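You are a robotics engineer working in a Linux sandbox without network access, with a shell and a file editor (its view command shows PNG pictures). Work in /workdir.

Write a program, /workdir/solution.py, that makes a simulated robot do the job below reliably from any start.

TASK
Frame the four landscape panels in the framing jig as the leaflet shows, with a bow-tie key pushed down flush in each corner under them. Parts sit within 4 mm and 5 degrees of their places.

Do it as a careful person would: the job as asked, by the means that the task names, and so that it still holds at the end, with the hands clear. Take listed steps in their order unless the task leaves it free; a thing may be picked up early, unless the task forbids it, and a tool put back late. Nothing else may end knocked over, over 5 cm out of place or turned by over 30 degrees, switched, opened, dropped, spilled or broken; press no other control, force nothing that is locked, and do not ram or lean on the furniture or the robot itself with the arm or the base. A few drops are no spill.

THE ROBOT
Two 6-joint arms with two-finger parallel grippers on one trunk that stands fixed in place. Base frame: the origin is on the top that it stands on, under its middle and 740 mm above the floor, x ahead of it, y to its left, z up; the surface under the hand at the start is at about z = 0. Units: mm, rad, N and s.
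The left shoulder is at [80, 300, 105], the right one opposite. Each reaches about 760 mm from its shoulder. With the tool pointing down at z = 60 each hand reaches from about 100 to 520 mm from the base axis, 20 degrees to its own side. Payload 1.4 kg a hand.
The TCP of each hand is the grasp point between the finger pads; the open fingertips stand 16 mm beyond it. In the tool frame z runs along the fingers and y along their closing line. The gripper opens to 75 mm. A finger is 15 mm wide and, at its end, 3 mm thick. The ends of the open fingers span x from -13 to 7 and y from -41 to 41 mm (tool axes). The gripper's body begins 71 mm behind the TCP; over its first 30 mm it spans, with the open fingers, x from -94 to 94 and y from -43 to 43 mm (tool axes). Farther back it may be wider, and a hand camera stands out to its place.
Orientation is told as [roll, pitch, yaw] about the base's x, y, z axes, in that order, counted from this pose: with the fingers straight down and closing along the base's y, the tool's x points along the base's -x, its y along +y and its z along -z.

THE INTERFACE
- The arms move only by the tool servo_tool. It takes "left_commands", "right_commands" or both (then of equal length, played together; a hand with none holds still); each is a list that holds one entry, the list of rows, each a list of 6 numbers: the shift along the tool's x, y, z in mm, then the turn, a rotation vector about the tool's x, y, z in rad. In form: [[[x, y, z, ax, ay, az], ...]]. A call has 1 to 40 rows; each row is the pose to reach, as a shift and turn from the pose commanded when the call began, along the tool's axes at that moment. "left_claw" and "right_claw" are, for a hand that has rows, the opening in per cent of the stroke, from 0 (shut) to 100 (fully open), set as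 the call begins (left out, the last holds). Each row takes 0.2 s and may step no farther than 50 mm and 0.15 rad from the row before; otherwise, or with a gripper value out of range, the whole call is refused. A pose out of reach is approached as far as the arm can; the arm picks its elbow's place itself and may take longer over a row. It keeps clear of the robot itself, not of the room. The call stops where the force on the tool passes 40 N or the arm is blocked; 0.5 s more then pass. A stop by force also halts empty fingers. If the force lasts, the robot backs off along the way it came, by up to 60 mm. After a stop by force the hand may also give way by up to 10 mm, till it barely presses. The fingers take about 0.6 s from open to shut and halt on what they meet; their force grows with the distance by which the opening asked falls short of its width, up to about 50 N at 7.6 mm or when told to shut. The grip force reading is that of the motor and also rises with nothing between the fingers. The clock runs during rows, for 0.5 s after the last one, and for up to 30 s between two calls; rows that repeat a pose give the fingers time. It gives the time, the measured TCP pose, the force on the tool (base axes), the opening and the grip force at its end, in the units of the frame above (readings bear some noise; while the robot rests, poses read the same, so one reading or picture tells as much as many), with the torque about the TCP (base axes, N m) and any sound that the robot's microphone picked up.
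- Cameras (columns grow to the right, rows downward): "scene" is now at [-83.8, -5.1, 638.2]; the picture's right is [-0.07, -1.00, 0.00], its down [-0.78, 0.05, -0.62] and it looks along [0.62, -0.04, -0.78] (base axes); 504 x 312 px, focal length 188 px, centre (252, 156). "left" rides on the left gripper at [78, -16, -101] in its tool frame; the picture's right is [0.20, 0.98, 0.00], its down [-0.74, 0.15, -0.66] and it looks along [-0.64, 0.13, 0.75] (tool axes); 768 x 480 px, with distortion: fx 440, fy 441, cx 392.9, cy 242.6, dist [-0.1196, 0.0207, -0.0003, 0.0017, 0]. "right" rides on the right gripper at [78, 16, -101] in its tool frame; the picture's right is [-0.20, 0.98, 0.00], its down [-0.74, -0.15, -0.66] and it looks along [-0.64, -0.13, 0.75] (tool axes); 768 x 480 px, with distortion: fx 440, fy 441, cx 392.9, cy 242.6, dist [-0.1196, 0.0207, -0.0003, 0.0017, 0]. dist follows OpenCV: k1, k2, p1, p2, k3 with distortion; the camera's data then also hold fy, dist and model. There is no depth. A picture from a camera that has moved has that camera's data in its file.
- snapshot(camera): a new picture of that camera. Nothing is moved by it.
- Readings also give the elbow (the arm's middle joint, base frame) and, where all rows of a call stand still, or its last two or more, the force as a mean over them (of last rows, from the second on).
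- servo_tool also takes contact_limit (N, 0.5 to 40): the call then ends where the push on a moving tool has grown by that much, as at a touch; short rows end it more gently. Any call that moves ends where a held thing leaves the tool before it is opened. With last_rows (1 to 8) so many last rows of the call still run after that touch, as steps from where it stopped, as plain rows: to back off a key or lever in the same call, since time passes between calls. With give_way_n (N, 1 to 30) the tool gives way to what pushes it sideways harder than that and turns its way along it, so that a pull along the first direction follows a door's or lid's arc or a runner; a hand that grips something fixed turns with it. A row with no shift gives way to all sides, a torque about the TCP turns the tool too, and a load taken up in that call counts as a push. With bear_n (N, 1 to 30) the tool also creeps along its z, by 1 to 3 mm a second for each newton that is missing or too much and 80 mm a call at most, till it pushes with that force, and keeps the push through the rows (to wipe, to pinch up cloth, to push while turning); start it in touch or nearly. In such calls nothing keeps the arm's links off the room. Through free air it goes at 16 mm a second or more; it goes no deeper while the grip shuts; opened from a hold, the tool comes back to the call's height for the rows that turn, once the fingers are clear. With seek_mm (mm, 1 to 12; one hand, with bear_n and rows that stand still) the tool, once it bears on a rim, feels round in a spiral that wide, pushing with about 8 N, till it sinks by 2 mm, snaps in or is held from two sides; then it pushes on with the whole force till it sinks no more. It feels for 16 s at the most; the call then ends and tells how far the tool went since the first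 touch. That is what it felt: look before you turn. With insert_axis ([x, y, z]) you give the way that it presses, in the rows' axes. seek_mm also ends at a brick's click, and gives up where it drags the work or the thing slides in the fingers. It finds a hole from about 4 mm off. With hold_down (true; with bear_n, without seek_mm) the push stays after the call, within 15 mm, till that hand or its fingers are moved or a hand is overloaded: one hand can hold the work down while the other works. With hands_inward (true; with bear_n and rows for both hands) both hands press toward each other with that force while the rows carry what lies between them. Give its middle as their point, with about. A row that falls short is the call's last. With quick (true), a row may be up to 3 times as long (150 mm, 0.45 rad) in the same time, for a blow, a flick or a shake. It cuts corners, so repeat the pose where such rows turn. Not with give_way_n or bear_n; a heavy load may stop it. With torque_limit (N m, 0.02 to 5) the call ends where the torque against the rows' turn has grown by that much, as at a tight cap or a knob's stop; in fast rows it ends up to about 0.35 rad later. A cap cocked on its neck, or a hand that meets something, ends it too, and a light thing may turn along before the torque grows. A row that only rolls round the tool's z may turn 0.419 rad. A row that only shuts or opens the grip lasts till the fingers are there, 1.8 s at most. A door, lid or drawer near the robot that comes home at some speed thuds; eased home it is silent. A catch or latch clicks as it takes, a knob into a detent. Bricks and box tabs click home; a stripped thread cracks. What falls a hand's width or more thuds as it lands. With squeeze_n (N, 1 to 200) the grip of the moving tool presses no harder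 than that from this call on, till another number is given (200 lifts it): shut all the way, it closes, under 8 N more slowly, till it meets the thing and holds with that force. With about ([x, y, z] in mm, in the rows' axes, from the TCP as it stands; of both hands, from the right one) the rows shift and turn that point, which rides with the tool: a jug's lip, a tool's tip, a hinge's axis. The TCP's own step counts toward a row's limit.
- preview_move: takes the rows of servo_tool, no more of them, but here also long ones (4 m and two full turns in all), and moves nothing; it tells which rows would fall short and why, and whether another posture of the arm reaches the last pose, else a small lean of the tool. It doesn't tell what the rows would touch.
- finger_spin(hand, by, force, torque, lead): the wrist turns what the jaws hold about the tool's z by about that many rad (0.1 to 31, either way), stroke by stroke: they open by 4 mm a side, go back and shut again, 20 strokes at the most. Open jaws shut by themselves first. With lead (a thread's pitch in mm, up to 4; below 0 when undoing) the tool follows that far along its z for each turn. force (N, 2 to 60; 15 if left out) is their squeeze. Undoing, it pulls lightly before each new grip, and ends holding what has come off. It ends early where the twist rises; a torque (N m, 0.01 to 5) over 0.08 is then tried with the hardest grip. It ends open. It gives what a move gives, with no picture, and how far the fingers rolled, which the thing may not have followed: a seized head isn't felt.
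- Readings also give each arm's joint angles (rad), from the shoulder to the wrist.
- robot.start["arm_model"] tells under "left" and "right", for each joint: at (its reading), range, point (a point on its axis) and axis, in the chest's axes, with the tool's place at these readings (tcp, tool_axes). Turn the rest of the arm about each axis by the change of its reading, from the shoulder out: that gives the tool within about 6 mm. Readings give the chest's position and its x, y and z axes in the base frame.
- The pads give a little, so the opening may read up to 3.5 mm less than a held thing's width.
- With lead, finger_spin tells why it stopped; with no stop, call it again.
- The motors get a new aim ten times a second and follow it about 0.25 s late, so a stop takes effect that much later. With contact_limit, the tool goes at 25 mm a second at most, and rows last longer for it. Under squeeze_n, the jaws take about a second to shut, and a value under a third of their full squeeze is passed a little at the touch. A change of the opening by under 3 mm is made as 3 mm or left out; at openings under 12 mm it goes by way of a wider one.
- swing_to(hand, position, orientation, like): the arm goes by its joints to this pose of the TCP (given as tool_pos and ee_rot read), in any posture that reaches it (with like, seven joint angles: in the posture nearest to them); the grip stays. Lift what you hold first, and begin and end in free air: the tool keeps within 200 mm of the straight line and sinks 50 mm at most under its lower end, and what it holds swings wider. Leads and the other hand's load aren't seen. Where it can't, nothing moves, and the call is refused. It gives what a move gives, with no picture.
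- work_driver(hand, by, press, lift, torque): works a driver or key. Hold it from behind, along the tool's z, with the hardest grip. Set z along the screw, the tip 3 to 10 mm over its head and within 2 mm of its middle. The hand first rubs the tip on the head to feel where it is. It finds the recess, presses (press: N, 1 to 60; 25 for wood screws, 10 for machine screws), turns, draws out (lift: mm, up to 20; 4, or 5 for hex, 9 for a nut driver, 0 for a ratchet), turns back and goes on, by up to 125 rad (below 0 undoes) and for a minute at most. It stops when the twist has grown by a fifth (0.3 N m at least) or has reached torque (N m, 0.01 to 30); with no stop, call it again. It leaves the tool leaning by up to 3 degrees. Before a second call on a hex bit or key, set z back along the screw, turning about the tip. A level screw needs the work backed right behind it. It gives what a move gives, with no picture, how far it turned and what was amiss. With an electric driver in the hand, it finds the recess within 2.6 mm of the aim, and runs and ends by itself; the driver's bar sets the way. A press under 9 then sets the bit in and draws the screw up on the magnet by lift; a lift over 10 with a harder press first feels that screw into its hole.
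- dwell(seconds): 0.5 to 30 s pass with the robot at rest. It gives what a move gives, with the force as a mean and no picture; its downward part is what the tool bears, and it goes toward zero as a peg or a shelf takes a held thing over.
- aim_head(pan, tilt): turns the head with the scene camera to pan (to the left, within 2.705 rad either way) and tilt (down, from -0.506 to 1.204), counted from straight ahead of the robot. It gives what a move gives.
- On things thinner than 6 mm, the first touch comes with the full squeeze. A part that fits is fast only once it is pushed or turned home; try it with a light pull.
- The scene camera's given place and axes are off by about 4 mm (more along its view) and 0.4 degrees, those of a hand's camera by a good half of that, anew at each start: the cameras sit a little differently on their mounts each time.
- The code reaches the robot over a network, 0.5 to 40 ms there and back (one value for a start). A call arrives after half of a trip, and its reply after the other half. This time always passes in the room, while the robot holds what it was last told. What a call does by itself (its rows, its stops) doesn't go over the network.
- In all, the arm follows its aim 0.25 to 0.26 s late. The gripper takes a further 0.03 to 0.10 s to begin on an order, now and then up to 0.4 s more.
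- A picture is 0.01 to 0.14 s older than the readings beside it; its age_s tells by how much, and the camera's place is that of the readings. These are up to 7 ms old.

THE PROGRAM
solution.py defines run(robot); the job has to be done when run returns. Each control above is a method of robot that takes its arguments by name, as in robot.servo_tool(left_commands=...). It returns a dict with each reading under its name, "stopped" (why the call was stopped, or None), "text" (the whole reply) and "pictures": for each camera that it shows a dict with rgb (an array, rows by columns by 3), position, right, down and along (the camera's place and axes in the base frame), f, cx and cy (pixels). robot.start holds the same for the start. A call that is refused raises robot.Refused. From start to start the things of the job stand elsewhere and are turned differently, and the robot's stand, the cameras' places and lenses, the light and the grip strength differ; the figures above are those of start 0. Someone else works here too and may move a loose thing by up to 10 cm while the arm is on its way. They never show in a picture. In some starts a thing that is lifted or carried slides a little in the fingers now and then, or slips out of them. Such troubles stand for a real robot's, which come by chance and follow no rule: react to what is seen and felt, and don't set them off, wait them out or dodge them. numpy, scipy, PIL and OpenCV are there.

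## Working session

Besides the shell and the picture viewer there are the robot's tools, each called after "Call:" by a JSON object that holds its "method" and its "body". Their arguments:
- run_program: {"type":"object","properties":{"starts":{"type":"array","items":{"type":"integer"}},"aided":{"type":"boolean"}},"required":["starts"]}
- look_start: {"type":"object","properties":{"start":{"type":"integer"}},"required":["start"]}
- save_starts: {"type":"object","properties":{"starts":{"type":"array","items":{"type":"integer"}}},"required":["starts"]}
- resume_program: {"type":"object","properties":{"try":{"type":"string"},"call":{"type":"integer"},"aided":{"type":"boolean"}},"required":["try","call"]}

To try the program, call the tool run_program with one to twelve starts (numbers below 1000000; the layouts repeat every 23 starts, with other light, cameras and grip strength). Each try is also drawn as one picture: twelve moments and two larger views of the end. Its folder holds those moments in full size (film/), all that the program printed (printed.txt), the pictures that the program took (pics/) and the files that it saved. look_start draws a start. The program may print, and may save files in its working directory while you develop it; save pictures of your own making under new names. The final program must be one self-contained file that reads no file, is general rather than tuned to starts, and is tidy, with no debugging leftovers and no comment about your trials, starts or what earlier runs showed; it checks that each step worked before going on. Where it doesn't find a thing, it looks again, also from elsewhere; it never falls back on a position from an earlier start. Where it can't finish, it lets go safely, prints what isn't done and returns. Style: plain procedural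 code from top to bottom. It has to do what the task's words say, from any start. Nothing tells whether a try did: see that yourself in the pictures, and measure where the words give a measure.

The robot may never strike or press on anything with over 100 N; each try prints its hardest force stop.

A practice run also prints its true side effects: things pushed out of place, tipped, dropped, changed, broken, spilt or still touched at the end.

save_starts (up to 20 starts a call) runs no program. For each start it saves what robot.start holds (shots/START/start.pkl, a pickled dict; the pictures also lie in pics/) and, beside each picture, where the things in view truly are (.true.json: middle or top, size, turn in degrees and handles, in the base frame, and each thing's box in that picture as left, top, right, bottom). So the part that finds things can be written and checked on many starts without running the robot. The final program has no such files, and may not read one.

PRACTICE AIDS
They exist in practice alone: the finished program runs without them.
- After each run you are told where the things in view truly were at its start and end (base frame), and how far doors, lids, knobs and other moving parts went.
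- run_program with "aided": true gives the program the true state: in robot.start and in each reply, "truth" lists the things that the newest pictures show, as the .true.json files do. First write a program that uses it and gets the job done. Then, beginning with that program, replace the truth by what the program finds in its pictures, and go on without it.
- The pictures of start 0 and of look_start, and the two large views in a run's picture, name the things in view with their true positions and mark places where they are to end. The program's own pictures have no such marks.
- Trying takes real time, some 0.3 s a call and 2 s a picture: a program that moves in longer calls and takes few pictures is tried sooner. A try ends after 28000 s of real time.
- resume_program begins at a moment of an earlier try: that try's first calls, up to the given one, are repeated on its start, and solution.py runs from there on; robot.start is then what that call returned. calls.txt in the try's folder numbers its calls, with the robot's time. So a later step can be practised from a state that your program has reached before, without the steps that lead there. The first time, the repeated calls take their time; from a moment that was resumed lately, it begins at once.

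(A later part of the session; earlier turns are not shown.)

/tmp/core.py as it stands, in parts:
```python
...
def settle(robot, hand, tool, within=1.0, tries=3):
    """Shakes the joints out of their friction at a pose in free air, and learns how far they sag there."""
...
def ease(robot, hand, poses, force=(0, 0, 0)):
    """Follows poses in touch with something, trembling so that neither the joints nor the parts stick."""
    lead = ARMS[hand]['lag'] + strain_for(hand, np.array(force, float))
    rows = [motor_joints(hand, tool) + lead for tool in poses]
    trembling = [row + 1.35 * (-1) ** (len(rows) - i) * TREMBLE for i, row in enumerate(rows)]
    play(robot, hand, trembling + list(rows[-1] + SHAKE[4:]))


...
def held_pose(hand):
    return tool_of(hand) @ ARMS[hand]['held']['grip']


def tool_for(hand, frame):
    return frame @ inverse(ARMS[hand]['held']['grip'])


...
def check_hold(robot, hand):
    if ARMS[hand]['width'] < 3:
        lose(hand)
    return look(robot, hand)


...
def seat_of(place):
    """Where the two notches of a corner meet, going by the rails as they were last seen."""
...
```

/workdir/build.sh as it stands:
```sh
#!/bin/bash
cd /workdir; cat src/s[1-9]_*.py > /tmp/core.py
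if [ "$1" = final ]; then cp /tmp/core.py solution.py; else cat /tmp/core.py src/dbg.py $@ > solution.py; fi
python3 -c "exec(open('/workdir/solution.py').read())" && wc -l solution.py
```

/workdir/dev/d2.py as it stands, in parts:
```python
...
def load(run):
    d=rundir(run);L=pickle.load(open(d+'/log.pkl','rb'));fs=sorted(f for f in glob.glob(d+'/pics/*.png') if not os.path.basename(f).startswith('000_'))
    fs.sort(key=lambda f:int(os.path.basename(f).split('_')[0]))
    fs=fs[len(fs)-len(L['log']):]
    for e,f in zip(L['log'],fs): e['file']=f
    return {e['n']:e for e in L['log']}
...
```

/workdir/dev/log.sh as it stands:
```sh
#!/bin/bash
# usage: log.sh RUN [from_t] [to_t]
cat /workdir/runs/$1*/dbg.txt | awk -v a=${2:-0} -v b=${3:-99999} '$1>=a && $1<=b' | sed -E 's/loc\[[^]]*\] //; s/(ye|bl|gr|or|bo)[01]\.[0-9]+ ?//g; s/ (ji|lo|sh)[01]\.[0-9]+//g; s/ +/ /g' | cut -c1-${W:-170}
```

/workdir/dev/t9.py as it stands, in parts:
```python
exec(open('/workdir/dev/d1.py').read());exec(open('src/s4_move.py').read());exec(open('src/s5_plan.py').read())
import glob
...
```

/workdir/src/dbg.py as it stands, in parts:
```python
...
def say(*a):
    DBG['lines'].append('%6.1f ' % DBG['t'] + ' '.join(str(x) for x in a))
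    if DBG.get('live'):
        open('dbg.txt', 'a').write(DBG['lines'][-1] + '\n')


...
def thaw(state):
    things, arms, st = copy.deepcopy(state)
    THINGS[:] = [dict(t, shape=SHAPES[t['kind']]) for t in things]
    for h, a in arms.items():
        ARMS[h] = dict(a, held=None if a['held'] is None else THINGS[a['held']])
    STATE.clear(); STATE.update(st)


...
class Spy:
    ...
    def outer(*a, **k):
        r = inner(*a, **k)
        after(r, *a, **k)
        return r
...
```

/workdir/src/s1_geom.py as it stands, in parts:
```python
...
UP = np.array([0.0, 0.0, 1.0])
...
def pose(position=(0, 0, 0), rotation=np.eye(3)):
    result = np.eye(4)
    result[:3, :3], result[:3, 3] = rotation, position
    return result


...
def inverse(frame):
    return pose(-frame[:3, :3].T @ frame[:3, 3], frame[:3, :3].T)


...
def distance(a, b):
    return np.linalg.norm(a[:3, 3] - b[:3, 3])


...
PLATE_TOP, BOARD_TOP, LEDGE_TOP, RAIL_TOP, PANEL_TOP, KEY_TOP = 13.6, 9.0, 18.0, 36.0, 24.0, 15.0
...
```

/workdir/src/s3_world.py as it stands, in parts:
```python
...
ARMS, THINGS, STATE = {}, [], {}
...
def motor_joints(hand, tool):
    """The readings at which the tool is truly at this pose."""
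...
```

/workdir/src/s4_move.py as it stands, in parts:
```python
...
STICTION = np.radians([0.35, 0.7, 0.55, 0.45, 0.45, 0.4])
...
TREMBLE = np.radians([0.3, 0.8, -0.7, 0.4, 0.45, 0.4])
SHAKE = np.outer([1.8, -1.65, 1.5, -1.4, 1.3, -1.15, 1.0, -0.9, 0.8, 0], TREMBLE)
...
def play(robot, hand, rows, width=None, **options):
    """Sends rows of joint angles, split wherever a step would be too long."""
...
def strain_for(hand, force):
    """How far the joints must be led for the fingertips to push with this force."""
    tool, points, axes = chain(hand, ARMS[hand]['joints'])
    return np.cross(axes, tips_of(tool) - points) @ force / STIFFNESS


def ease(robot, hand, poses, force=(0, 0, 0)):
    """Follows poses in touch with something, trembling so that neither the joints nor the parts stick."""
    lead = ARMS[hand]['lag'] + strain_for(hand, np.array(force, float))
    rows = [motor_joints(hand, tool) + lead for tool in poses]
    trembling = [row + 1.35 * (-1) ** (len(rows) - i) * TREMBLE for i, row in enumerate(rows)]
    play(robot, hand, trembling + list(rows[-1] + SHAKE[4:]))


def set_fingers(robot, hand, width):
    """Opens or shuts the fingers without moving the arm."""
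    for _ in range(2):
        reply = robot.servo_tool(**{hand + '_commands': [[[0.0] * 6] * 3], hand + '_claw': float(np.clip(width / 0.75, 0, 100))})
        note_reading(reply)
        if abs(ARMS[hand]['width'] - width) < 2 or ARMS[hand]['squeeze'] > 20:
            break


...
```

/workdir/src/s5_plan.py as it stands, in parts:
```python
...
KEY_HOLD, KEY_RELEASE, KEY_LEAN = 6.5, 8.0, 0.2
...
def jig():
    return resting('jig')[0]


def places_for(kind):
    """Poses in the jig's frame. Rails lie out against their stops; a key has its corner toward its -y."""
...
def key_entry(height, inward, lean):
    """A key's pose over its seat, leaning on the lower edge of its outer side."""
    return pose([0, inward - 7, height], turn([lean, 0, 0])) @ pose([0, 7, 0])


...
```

View /workdir/runs/021_start28/film.png

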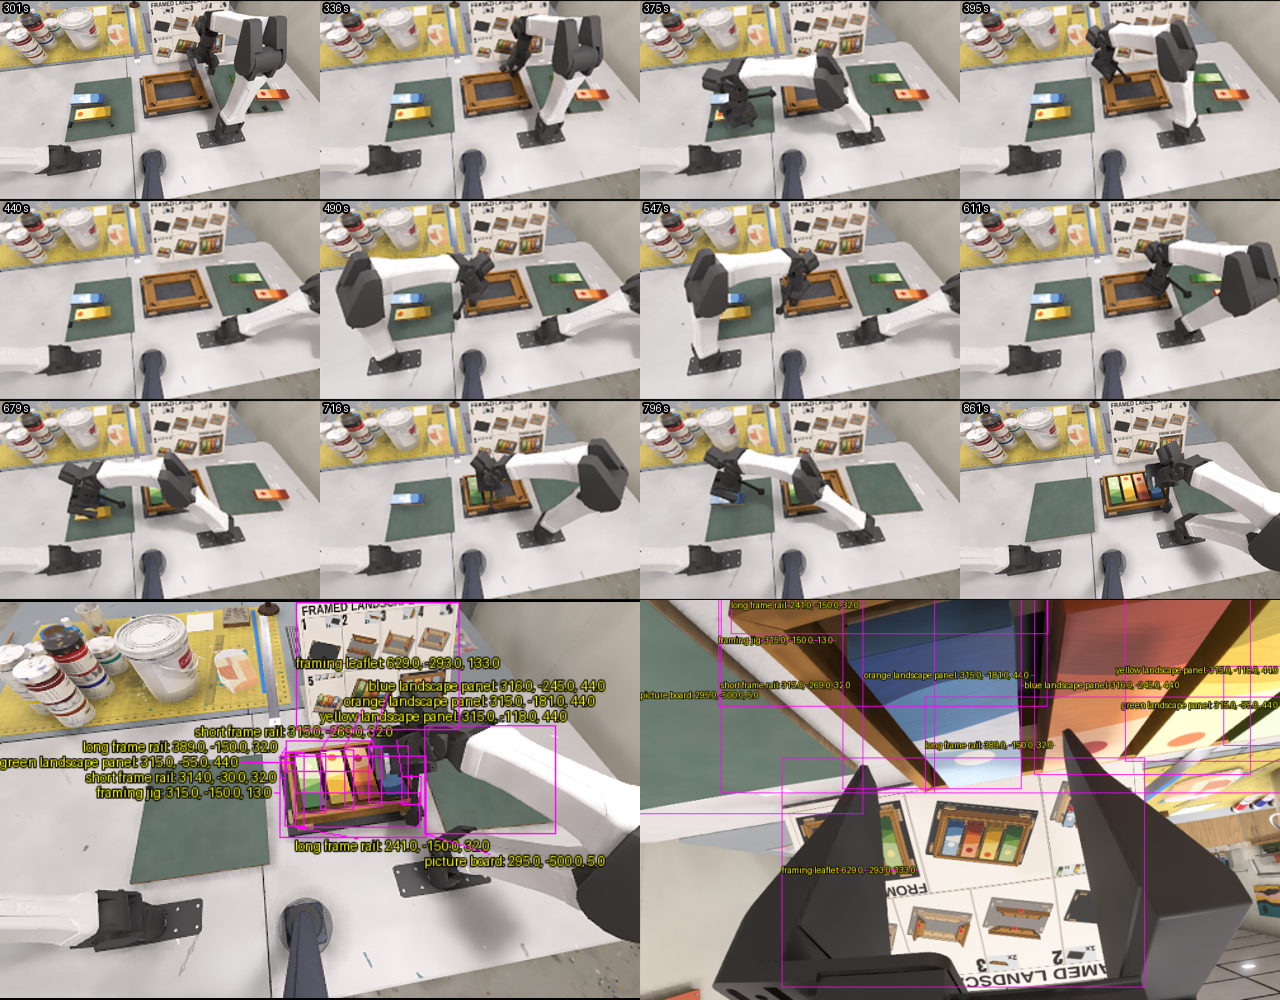

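```bash
cd /workdir && grep -n "464.[0-9] s\|468.[0-9] s" runs/021_start28/calls.txt; cat > dev/e22.py <<'EOF'

WATCHDOG = 900
def experiment(robot):
    thaw([e for e in pickle.load(open('/workdir/runs/021_start28/log.pkl', 'rb'))['log'] if e['n'] == 93][0]['state'])
    hand = 'left'
    check_hold(robot, hand)
    place = min(places_for('key'), key=lambda place: distance(jig()['pose'] @ place, held_pose(hand)))

    def at(along, *entry):
        return tool_for(hand, seat_of(place) @ pose([along, 0, 0]) @ key_entry(*entry))
    def path(rows, *stops):
        return [at(*step) for a, b in zip(stops, stops[1:]) for step in np.linspace(a, b, rows + 1)[1:]]
    def height():
        return (inverse(seat_of(place)) @ held_pose(hand))[2, 3]
    L = KEY_LEAN
    for trial in range(16):
        variant = trial % 2
        over = (0, KEY_TOP + 5, 4, L)
        settle(robot, hand, at(*over), 1.5, 2)
        check_hold(robot, hand)
        ease(robot, hand, path(5, over, (0, KEY_TOP - 1.5, 4, L)))
        if variant == 0:
            ease(robot, hand, path(3, *[(x, KEY_TOP - 2, d, L) for x, d in ((0, 4), (2, 3.5), (0, 3), (-2, 2.5), (0, 2), (1.5, 1), (0, 0))]), -1.2 * UP)
            ease(robot, hand, path(5, (0, KEY_TOP - 2.5, 0, L), (0, KEY_TOP - 3, -2, L), (0, KEY_TOP - 4, -1, 0)), -1.2 * UP)
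        else:
            ease(robot, hand, path(4, (0, KEY_TOP - 2, 4, L), (1.5, KEY_TOP - 2, 3, L), (-1.5, KEY_TOP - 2.5, 1, L), (0, KEY_TOP - 3, -2, L), (0, KEY_TOP - 4, -1, 0)), -1.8 * UP)
        ease(robot, hand, [at(0, max(height() - 2.5, KEY_HOLD), 0, 0)] * 2, -2 * UP)
        check_hold(robot, hand)
        say('RESULT', variant, '%.1f' % height())
        ease(robot, hand, path(5, (0, height(), 0, 0), (0, KEY_TOP + 5, 0, 0)))
EOF
./build.sh dev/e22.py
```

```text
263:263 464.7 s servo_tool
264:264 464.7 s snapshot
265:265 468.4 s servo_tool
266:266 468.5 s snapshot
1909 solution.py
```

Call:
{"method": "look_start", "body": {"start": 11}}

```text
t: 0.0
left_tool_pos: [396.9, 295.5, 113.4]
left_ee_rot: [-0.009, 0.016, 0.002]
left_force: [-0.6, 0.0, -0.1]
left_ft_torque: [0.01, 0.01, -0.02]
left_grip_width: 75.0
left_finger_force: 0.2
left_joint angles: [0.007, 0.442, 0.0, 1.333, 1.382, 1.562, 0.01]
left_elbow: [193.0, 299.0, 344.0]
right_tool_pos: [186.0, -529.5, 118.8]
right_ee_rot: [-0.007, 0.009, -0.002]
right_force: [-0.5, 0.9, 0.5]
right_ft_torque: [-0.02, -0.03, 0.03]
right_grip_width: 75.0
right_finger_force: 0.0
right_joint angles: [-0.927, 0.052, 0.0, 1.798, 1.292, 1.581, -0.925]
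right_elbow: [80.1, -326.9, 368.9]
chest position: [-0.1, 0.0, 105.0]
chest axes: [[1.0, 0.0, 0.0], [0.0, 1.0, 0.0], [0.0, 0.0, 1.0]]
head pan, tilt: [-0.159, 1.063]
pictures: runs/022_start11/pics/000_scene.png, runs/022_start11/pics/000_right.png, runs/022_start11/pics/000_left.png
```

Call:
{"method": "resume_program", "body": {"try": "021_start28", "call": 264, "aided": true}}

```text
start 28: the program ran to its end; ended at 775 s after 125 calls; force stops 0; side effects: bow tie is still touched; picture: runs/023_start28/film.png
truly, at the start (base frame, mm): framing jig middle [315.0, -150.0, 13.0], turned -90.0 degrees; long frame rail middle [297.0, 88.0, 27.0], turned -1.0 degrees; short frame rail middle [417.0, 240.0, 27.0], turned 89.0 degrees; bow-tie key middle [191.0, 159.0, 16.0], turned 33.0 degrees; bow-tie key middle [217.0, 333.0, 16.0], turned 168.0 degrees; long frame rail middle [303.0, -386.0, 27.0], turned 176.0 degrees; short frame rail middle [410.0, -547.0, 27.0], turned 86.0 degrees; bow-tie key middle [153.0, -468.0, 16.0], turned -3.0 degrees; bow-tie key middle [151.0, -549.0, 16.0], turned 19.0 degrees; green landscape panel middle [328.0, -532.0, 21.0], turned 173.0 degrees; yellow landscape panel middle [251.0, 233.0, 21.0], turned -2.0 degrees; orange landscape panel middle [214.0, -608.0, 21.0], turned -9.0 degrees; blue landscape panel middle [333.0, 265.0, 21.0], turned -7.0 degrees; moulding board middle [299.0, 202.0, 5.0], turned -91.0 degrees; framing leaflet middle [629.0, -293.0, 133.0], turned -88.0 degrees; picture board middle [295.0, -500.0, 5.0], turned -94.0 degrees
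truly, at the end (base frame, mm): framing jig middle [315.0, -150.0, 13.0], turned -90.0 degrees; long frame rail middle [389.0, -149.0, 32.0], turned 90.0 degrees; short frame rail middle [314.0, -30.0, 32.0], turned -180.0 degrees; bow-tie key middle [382.0, -37.0, 24.0], turned -42.0 degrees; bow-tie key middle [246.0, -35.0, 44.0], turned 45.0 degrees; long frame rail middle [240.0, -149.0, 32.0], turned -90.0 degrees; short frame rail middle [314.0, -270.0, 32.0], turned 0.0 degrees; bow-tie key middle [153.0, -468.0, 16.0], turned -3.0 degrees; green landscape panel middle [328.0, -532.0, 21.0], turned 173.0 degrees; yellow landscape panel middle [251.0, 233.0, 21.0], turned -2.0 degrees; orange landscape panel middle [214.0, -608.0, 21.0], turned -9.0 degrees; blue landscape panel middle [333.0, 265.0, 21.0], turned -7.0 degrees; moulding board middle [299.0, 202.0, 5.0], turned -91.0 degrees; picture board middle [295.0, -500.0, 5.0], turned -94.0 degrees
sim 775 s, real 565 s, calls 125
```

View /workdir/runs/022_start11/pics/000_scene.png

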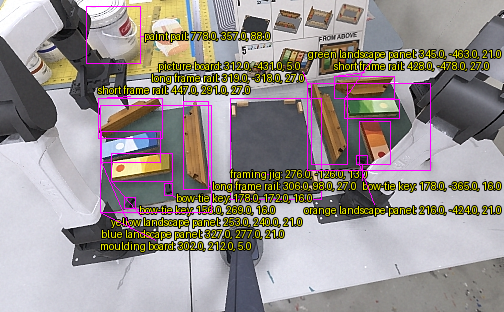

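```bash
cd /workdir && W=150 dev/log.sh 023_start28 0 1700 | sed -E 's/ aim .*//; s/\| held [0-9.]+ //' | cut -c1-100
```

```text
 0.0 look 1 l off[-1.2 -1.3 47.8 -0.3 -0.0 -0.3]
 471.1 look 4 l off[-0.1 3.3 20.7 11.3 -0.0 -0.3] TRUE[0.0 0.9 21.9 t11 y0]
 474.2 ease [0.3 6.0 17.2 11.9 -0.3 0.2]
 479.5 ease [-0.0 1.0 12.0 11.4 0.1 -0.1]
 483.3 ease [-0.5 -4.1 13.2 -0.4 0.1 0.1]
 485.4 ease [0.3 -4.1 13.6 -0.6 0.0 -0.1]
 485.4 look 9 l off[0.1 -3.6 13.6 -0.4 0.1 -0.1] TRUE[0.0 -4.7 14.9 t1 y0]
 485.4 RESULT 0 13.6
 488.6 ease [0.2 0.8 19.9 0.0 -0.0 0.1]
 491.8 look 12 l off[0.6 3.6 20.6 11.3 -0.0 -0.0] TRUE[0.7 0.2 21.9 t11 y0]
 494.9 ease [0.6 4.9 16.5 11.9 -0.1 -0.2]
 499.9 ease [-1.4 -5.0 13.2 -0.2 0.3 0.1]
 502.0 ease [-1.0 -3.5 13.3 -0.3 0.2 -0.1]
 502.0 look 16 l off[-0.4 -3.1 13.8 -0.2 0.2 -0.2] TRUE[-0.7 -4.0 14.9 t1 y0]
 502.0 RESULT 1 13.8
 505.1 ease [-0.4 1.1 21.8 0.2 -0.2 -0.1]
 508.2 look 19 l off[-0.7 3.3 21.6 11.5 -0.1 0.2] TRUE[-0.7 0.2 22.9 t11 y0]
 511.4 ease [0.3 5.3 17.4 12.0 0.0 -0.1]
 516.7 ease [-0.5 1.6 11.2 11.7 0.1 0.0]
 520.5 ease [-0.2 -4.9 13.3 -0.5 0.2 0.0]
 522.6 ease [0.8 -3.7 13.1 -0.3 -0.1 -0.2]
 522.6 look 24 l off[1.2 -3.4 13.6 -0.2 -0.1 -0.3] TRUE[1.4 -4.7 14.9 t1 y0]
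 522.6 RESULT 0 13.6
 525.8 ease [0.7 1.6 22.1 0.5 0.0 -0.2]
 528.9 look 27 l off[0.0 4.0 21.9 11.5 0.1 -0.0] TRUE[0.0 0.9 22.9 t11 y0]
 532.0 ease [-0.3 3.9 16.0 11.5 -0.2 -0.2]
 537.0 ease [0.5 -0.0 8.9 0.5 0.2 0.1]
 539.1 ease [0.2 0.1 5.7 0.2 0.0 -0.0]
 539.1 look 31 l off[0.2 0.8 6.1 0.3 0.1 -0.0] TRUE[0.0 -0.5 7.9 t1 y0]
 539.1 RESULT 1 6.1
 542.3 ease [-0.3 -1.3 19.6 -0.1 0.1 -0.1]
 548.2 look 35 l off[-0.5 3.1 22.0 11.6 -0.0 -0.2] TRUE[-0.7 0.2 22.9 t11 y0]
 551.4 ease [-0.4 5.0 18.6 11.9 -0.1 0.2]
 556.7 ease [0.5 1.2 12.3 11.5 -0.0 0.3]
 560.5 ease [1.2 -4.4 13.9 -0.4 0.1 0.2]
 562.6 ease [-0.0 -3.7 13.4 -0.6 -0.2 0.1]
 562.6 look 40 l off[1.3 -3.6 13.7 -0.5 -0.1 -0.2] TRUE[1.4 -4.7 14.9 t1 y0]
 562.6 RESULT 0 13.7
 565.8 ease [-0.3 -0.4 18.4 -0.1 0.2 0.1]
 569.1 look 43 l off[-0.8 4.4 20.4 11.4 -0.0 0.5] TRUE[-0.7 1.7 21.9 t10 y1]
 572.2 ease [-0.3 3.3 16.1 11.7 -0.1 0.2]
 577.2 ease [0.9 -4.4 13.3 -0.6 -0.0 -0.1]
 579.3 ease [0.1 -3.7 13.3 -0.6 -0.0 -0.1]
 579.3 look 47 l off[1.0 -3.3 13.6 -0.5 -0.1 -0.1] TRUE[1.4 -4.7 14.9 t2 y0]
 579.3 RESULT 1 13.6
 582.5 ease [0.3 -0.5 20.2 -0.1 0.2 0.0]
 585.9 look 50 l off[-0.9 4.3 21.4 11.5 -0.2 -0.1] TRUE[-0.7 1.7 22.9 t10 y0]
 589.0 ease [-1.0 5.7 18.2 12.0 -0.1 0.2]
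 594.3 ease [-0.2 1.0 13.5 12.0 -0.1 0.2]
 598.1 ease [-0.8 -4.6 13.7 -0.2 0.1 0.3]
 600.2 ease [-0.4 -3.6 13.5 -0.6 0.0 0.1]
 600.2 look 55 l off[1.1 -3.2 13.7 -0.6 0.1 -0.0] TRUE[1.4 -4.7 14.9 t2 y0]
 600.2 RESULT 0 13.7
 603.4 ease [0.4 -0.0 19.9 -0.1 0.2 -0.0]
 609.4 look 59 l off[0.1 4.2 20.9 11.6 -0.2 0.0] TRUE[0.0 0.9 21.9 t10 y0]
 612.5 ease [-1.0 5.4 17.5 11.8 0.1 -0.0]
 617.5 ease [-1.1 -4.8 13.4 -0.4 0.2 -0.2]
 619.6 ease [-1.1 -3.1 13.3 -0.7 0.2 -0.1]
 619.6 look 63 l off[-1.2 -2.6 13.7 -0.7 0.2 -0.1] TRUE[-1.4 -3.3 14.9 t2 y0]
 619.6 RESULT 1 13.7
 622.8 ease [0.4 -0.4 18.2 -0.2 0.2 -0.2]
 626.1 look 66 l off[0.2 4.2 20.9 11.5 0.0 0.0] TRUE[0.0 0.9 21.9 t10 y0]
 629.2 ease [0.2 2.7 16.2 11.5 -0.0 -0.2]
 634.6 ease [1.0 1.2 12.5 11.5 -0.0 0.1]
 638.3 ease [-1.5 -5.1 13.7 -0.6 0.1 -0.1]
 640.5 ease [-0.6 -4.2 13.5 -0.3 0.1 -0.2]
 640.5 look 71 l off[-0.6 -3.8 13.8 -0.3 0.1 -0.2] TRUE[-0.7 -5.4 14.9 t2 y0]
 640.5 RESULT 0 13.8
 643.6 ease [-0.5 -1.4 19.9 -0.0 0.0 -0.3]
 649.5 look 75 l off[0.1 4.9 21.2 11.7 0.1 0.1] TRUE[0.0 2.4 21.9 t10 y0]
 652.6 ease [-0.7 5.3 16.8 11.7 -0.1 0.2]
 657.6 ease [-1.1 -0.0 8.7 0.3 0.1 0.3]
 659.7 ease [-0.5 0.0 5.8 -0.1 -0.0 0.1]
 659.7 look 79 l off[0.1 0.7 6.3 0.1 0.1 -0.0] TRUE[0.0 -0.5 7.9 t1 y0]
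 659.7 RESULT 1 6.3
 662.9 ease [-0.2 0.1 18.2 -0.1 -0.1 0.1]
 666.3 look 82 l off[-1.5 3.2 21.0 11.2 0.0 0.2] TRUE[-2.1 0.2 21.9 t10 y0]
 669.4 ease [0.8 5.1 17.2 12.0 0.1 0.1]
 674.7 ease [-0.3 1.1 12.9 11.6 -0.1 -0.1]
 678.5 ease [0.0 -4.4 13.5 -0.2 0.0 -0.1]
 680.6 ease [0.4 -2.3 13.5 -0.1 0.0 -0.2]
 680.6 look 87 l off[0.6 -1.8 13.6 0.0 -0.1 -0.2] TRUE[0.0 -3.3 14.9 t2 y0]
 680.6 RESULT 0 13.6
 683.8 ease [0.1 0.6 19.1 0.0 0.1 -0.0]
 686.9 look 90 l off[0.5 2.7 21.7 11.4 0.1 0.0] TRUE[0.0 -0.5 22.9 t10 y0]
 690.1 ease [1.2 4.3 15.9 11.8 -0.3 -0.2]
 695.0 ease [0.4 -3.2 13.4 -0.2 0.3 0.1]
 697.2 ease [0.1 -2.5 13.4 -0.2 -0.0 -0.1]
 697.2 look 94 l off[-0.2 -1.9 13.6 -0.2 0.1 -0.0] TRUE[0.0 -3.3 14.9 t2 y0]
 697.2 RESULT 1 13.6
 700.4 ease [0.5 0.7 21.0 0.1 -0.2 -0.2]
 703.5 look 97 l off[-0.3 3.6 20.3 11.3 -0.0 0.1] TRUE[0.0 0.9 20.9 t10 y0]
 706.6 ease [0.6 3.9 16.1 11.7 -0.2 0.0]
 712.0 ease [0.0 1.4 12.0 11.6 0.1 0.1]
 715.8 ease [-1.3 -3.1 13.3 0.3 0.2 0.2]
 717.9 ease [-0.2 -2.3 13.2 -0.0 0.2 0.0]
 717.9 look 102 l off[0.1 -1.8 13.7 0.1 0.1 -0.1] TRUE[0.0 -3.3 14.9 t2 y0]
 717.9 RESULT 0 13.7
 721.0 ease [-0.1 -0.3 20.3 0.1 -0.2 -0.2]
 724.2 look 105 l off[0.3 3.8 20.4 11.4 -0.1 -0.0] TRUE[0.0 0.9 21.9 t10 y0]
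 727.3 ease [0.2 2.7 16.7 11.7 -0.3 -0.2]
 732.3 ease [-0.1 -1.1 13.4 0.4 0.2 0.1]
 734.4 ease [-0.4 -0.8 13.3 0.3 0.3 -0.1]
 734.4 look 109 l off[0.5 -0.5 13.7 0.3 0.3 -0.2] TRUE[0.0 -1.9 14.9 t2 y0]
 734.4 RESULT 1 13.7
 737.5 ease [0.4 -0.2 19.8 0.1 0.1 -0.1]
 740.7 look 112 l off[-2.0 4.0 21.4 11.4 0.1 0.3] TRUE[-2.1 1.7 21.9 t10 y0]
 743.7 ease [0.7 5.3 17.8 12.0 -0.2 0.0]
 749.1 ease [0.0 1.4 13.4 11.5 -0.0 -0.1]
 752.9 ease [0.3 -4.8 13.5 -0.2 0.0 -0.2]
 755.0 ease [1.1 -3.9 13.2 -0.1 0.0 -0.4]
 755.0 look 117 l off[1.0 -3.2 13.7 -0.1 -0.0 -0.3] TRUE[0.7 -4.0 14.9 t2 y0]
 755.0 RESULT 0 13.7
 758.2 ease [0.5 -1.1 20.2 0.0 -0.2 -0.3]
 761.5 look 120 l off[0.7 3.8 21.7 11.7 -0.2 -0.2] TRUE[0.0 0.9 22.9 t10 y0]
 764.7 ease [-0.2 4.6 17.6 11.9 -0.0 -0.0]
 769.7 ease [0.0 -0.1 9.7 0.4 0.3 0.1]
 771.9 ease [-0.3 0.1 6.4 0.2 0.3 0.1]
 771.9 look 124 l off[0.1 0.9 6.6 0.2 0.4 0.2] TRUE[0.0 -0.5 7.9 t2 y0]
 771.9 RESULT 1 6.6
 775.0 ease [0.4 -0.9 19.3 -0.0 0.2 0.0]
 775.0 left errors [-0.64 0.54 -0.4 1.43 -0.52 1.35] [ 4.38 -0.34 -1.04]
 775.0 right errors [ 1.53 0.05 0.18 -2.39 3.85 2.84] [-4.45 -0.94 1.73]
```

```bash
cd /workdir && cat > dev/ed.py <<'EOF'
def sub(p, old, new, count=1):
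    p='/workdir/src/'+p; s=open(p).read(); assert old in s, (p, old[:60]); open(p,'w').write(s.replace(old,new,count))
def between(p, a, b, new):
    p='/workdir/src/'+p; s=open(p).read(); i=s.index(a); j=s.index(b,i) if b else len(s); open(p,'w').write(s[:i]+new+s[j:])
EOF
python3 - <<'EOF'
exec(open('/workdir/dev/ed.py').read())
between('s4_move.py','def ease','def set_fingers','''def ease(robot, hand, poses, force=(0, 0, 0)):
    """Follows poses in touch with something, trembling so that neither the joints nor the parts stick."""
    rows = np.array([motor_joints(hand, tool) for tool in poses])
    lead = np.clip(np.diff(rows, axis=0, prepend=rows[:1]), -STICTION, STICTION)
    rows += ARMS[hand]['lag'] + strain_for(hand, np.array(force, float))
    tremble = np.outer(1.35 * (-1.0) ** np.arange(len(rows), 0, -1), TREMBLE)
    play(robot, hand, np.r_[rows + lead + tremble, rows[-1] + SHAKE[4:]])


''')
s=open('/workdir/dev/e22.py').read()
i=s.index('    L = KEY_LEAN')
s=s[:i]+'''    for trial in range(15):
        variant = trial % 3
        L = (0.2, 0.2, 0.09)[variant]
        over = (0, KEY_TOP + 4, 4, L)
        settle(robot, hand, at(*over), 1.5, 1)
        check_hold(robot, hand)
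        H = KEY_TOP - 10 * L
        ease(robot, hand, path(3, over, *[(x, H, d, L) for x, d in ((0, 4), (1.5, 3), (-1.5, 2), (1, 0.5), (0, -1))]), -1.2 * UP)
        if variant == 0:
            ease(robot, hand, path(12, (0, H - 0.5, -1.5, L), (0, H - 2, -1, 0)), -2 * UP)
        elif variant == 1:
            ease(robot, hand, path(6, (0, H - 0.5, -1.5, L), (0, H - 2, -1, 0)), -3 * UP)
        else:
            ease(robot, hand, path(6, (0, H - 0.5, -1.5, L), (0, H - 2, -1, 0)), -2 * UP)
        say('RESULT', variant, '%.1f' % height())
        ease(robot, hand, path(5, (0, height(), 0, 0), (0, KEY_TOP + 5, 0, 0)))
'''
open('/workdir/dev/e22.py','w').write(s)
EOF
./build.sh dev/e22.py
```

```text
1910 solution.py
```

Call:
{"method": "resume_program", "body": {"try": "021_start28", "call": 264, "aided": true}}

```text
start 28: the program ran to its end; ended at 681 s after 76 calls; force stops 0; side effects: bow tie is still touched; picture: runs/024_start28/film.png
truly, at the start (base frame, mm): framing jig middle [315.0, -150.0, 13.0], turned -90.0 degrees; long frame rail middle [297.0, 88.0, 27.0], turned -1.0 degrees; short frame rail middle [417.0, 240.0, 27.0], turned 89.0 degrees; bow-tie key middle [191.0, 159.0, 16.0], turned 33.0 degrees; bow-tie key middle [217.0, 333.0, 16.0], turned 168.0 degrees; long frame rail middle [303.0, -386.0, 27.0], turned 176.0 degrees; short frame rail middle [410.0, -547.0, 27.0], turned 86.0 degrees; bow-tie key middle [153.0, -468.0, 16.0], turned -3.0 degrees; bow-tie key middle [151.0, -549.0, 16.0], turned 19.0 degrees; green landscape panel middle [328.0, -532.0, 21.0], turned 173.0 degrees; yellow landscape panel middle [251.0, 233.0, 21.0], turned -2.0 degrees; orange landscape panel middle [214.0,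 -608.0, 21.0], turned -9.0 degrees; blue landscape panel middle [333.0, 265.0, 21.0], turned -7.0 degrees; moulding board middle [299.0, 202.0, 5.0], turned -91.0 degrees; framing leaflet middle [629.0, -293.0, 133.0], turned -88.0 degrees; picture board middle [295.0, -500.0, 5.0], turned -94.0 degrees
truly, at the end (base frame, mm): framing jig middle [315.0, -150.0, 13.0], turned -90.0 degrees; long frame rail middle [389.0, -149.0, 32.0], turned 90.0 degrees; short frame rail middle [314.0, -30.0, 32.0], turned -180.0 degrees; bow-tie key middle [382.0, -37.0, 24.0], turned -42.0 degrees; bow-tie key middle [247.0, -38.0, 48.0], turned 45.0 degrees; long frame rail middle [240.0, -149.0, 32.0], turned -90.0 degrees; short frame rail middle [314.0, -270.0, 32.0], turned 0.0 degrees; bow-tie key middle [153.0, -468.0, 16.0], turned -3.0 degrees; green landscape panel middle [328.0, -532.0, 21.0], turned 173.0 degrees; yellow landscape panel middle [251.0, 233.0, 21.0], turned -2.0 degrees; orange landscape panel middle [214.0, -608.0, 21.0], turned -9.0 degrees; blue landscape panel middle [333.0, 265.0, 21.0], turned -7.0 degrees; moulding board middle [299.0, 202.0, 5.0], turned -91.0 degrees; picture board middle [295.0, -500.0, 5.0], turned -94.0 degrees
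sim 681 s, real 328 s, calls 76
```

```bash
cd /workdir && W=150 dev/log.sh 024_start28 0 1700 | sed -E 's/ aim .*//; s/\| held [0-9.]+ //; s/^ *[0-9.]+ //; s/look [0-9]+ l//; s/ease //' | tr '\n' ' ' | sed -E 's/(RESULT [0-9]+ [0-9.]+) \[[^]]*\]/\1\n/g'
```

```text
 off[-1.2 -1.3 47.8 -0.3 -0.0 -0.3]  off[-1.2 1.2 19.8 11.2 0.1 -0.3] TRUE[-1.4 -1.9 20.9 t11 y0] [0.3 1.0 10.7 11.6 0.2 -0.2] [1.0 -0.7 6.6 -0.2 0.1 -0.1] RESULT 0 6.6
  off[-0.2 4.9 19.8 11.5 -0.0 -0.2] TRUE[0.0 2.4 20.9 t11 y0] [-0.2 1.3 11.4 11.6 0.1 0.3] [0.2 -0.1 5.9 -0.3 0.2 -0.0] RESULT 1 5.9
  off[0.2 4.4 19.9 5.3 -0.0 0.1] TRUE[0.0 2.4 21.9 t5 y0] [0.1 1.1 11.6 5.3 0.1 -0.0] [0.1 0.2 8.3 0.1 0.1 0.2] RESULT 2 8.3
  off[0.9 2.6 20.4 11.5 0.1 -0.2] TRUE[1.4 -0.5 21.9 t11 y0] [1.2 1.2 11.1 11.3 0.0 0.0] [1.0 -0.7 7.0 -0.2 0.0 0.1] RESULT 0 7.0
  off[0.5 3.9 18.8 11.5 -0.1 -0.0] TRUE[0.0 0.9 19.9 t11 y0] [-0.2 0.9 13.4 11.6 0.0 -0.0] [-0.2 -0.7 6.7 -0.4 0.1 0.2] RESULT 1 6.7
  off[-0.4 5.6 20.9 5.3 -0.0 0.2] TRUE[0.0 3.8 22.9 t5 y0] [-0.1 0.6 12.9 5.3 0.0 0.1] [-1.0 0.3 7.8 0.0 0.2 0.1] RESULT 2 7.8
  off[-1.0 4.4 20.7 11.5 0.3 0.1] TRUE[-0.7 1.7 21.9 t11 y0] [-0.4 1.2 12.2 12.0 0.0 0.0] [-0.7 -0.1 7.1 0.1 0.3 0.0] RESULT 0 7.1
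  off[-0.1 4.0 20.0 11.5 -0.1 -0.1] TRUE[0.0 0.9 20.9 t11 y0] [-0.3 1.2 12.5 11.9 -0.0 0.0] [0.1 -0.9 7.3 0.1 0.2 0.2] RESULT 1 7.3
  off[0.6 4.0 18.4 5.1 -0.0 -0.1] TRUE[0.7 1.7 19.9 t4 y0] [0.3 -0.4 13.5 5.1 0.1 -0.0] [0.2 -6.0 13.1 -0.8 0.4 -0.0] RESULT 2 13.1
  off[-0.5 3.7 20.8 11.5 -0.0 0.1] TRUE[0.0 0.9 21.9 t11 y0] [-0.8 1.2 13.0 12.0 0.1 0.1] [-0.1 -0.6 12.3 0.3 0.1 -0.0] RESULT 0 12.3
  off[0.1 4.5 20.4 11.4 0.2 -0.2] TRUE[0.7 1.7 21.9 t11 y0] [0.6 0.4 14.1 12.0 0.1 0.2] [-0.1 -0.5 9.4 0.5 -0.0 0.2] RESULT 1 9.4
  off[0.3 3.3 18.6 5.0 0.1 0.2] TRUE[0.7 1.7 19.9 t4 y0] [0.0 0.8 12.1 5.3 0.0 -0.1] [0.1 0.2 9.2 0.4 0.3 -0.0] RESULT 2 9.2
  off[0.9 2.8 22.0 11.6 -0.3 -0.0] TRUE[0.7 0.2 22.9 t11 y0] [0.7 0.9 12.5 11.6 0.0 -0.3] [0.2 -0.4 7.3 0.1 0.1 -0.1] RESULT 0 7.3
  off[-0.8 5.3 20.6 11.7 0.0 0.3] TRUE[-1.4 2.4 21.9 t11 y0] [-0.3 1.4 12.8 11.9 0.0 -0.2] [-1.0 -0.1 6.5 0.1 0.3 0.0] RESULT 1 6.5
  off[0.4 3.9 19.3 5.2 0.1 0.0] TRUE[0.7 1.7 20.9 t4 y0] [1.0 0.6 11.6 5.2 -0.0 -0.2] [-0.2 -5.3 13.3 -0.7 0.2 -0.3] RESULT 2 13.3
 left errors [-0.69 0.5 -0.33 1.32 -0.56 1.29] [ 4.26 -0.34 -0.96] right errors [ 1.52 0.04 0.18 -2.38 3.85 2.85] [-4.47 -0.94 1.76] 
```

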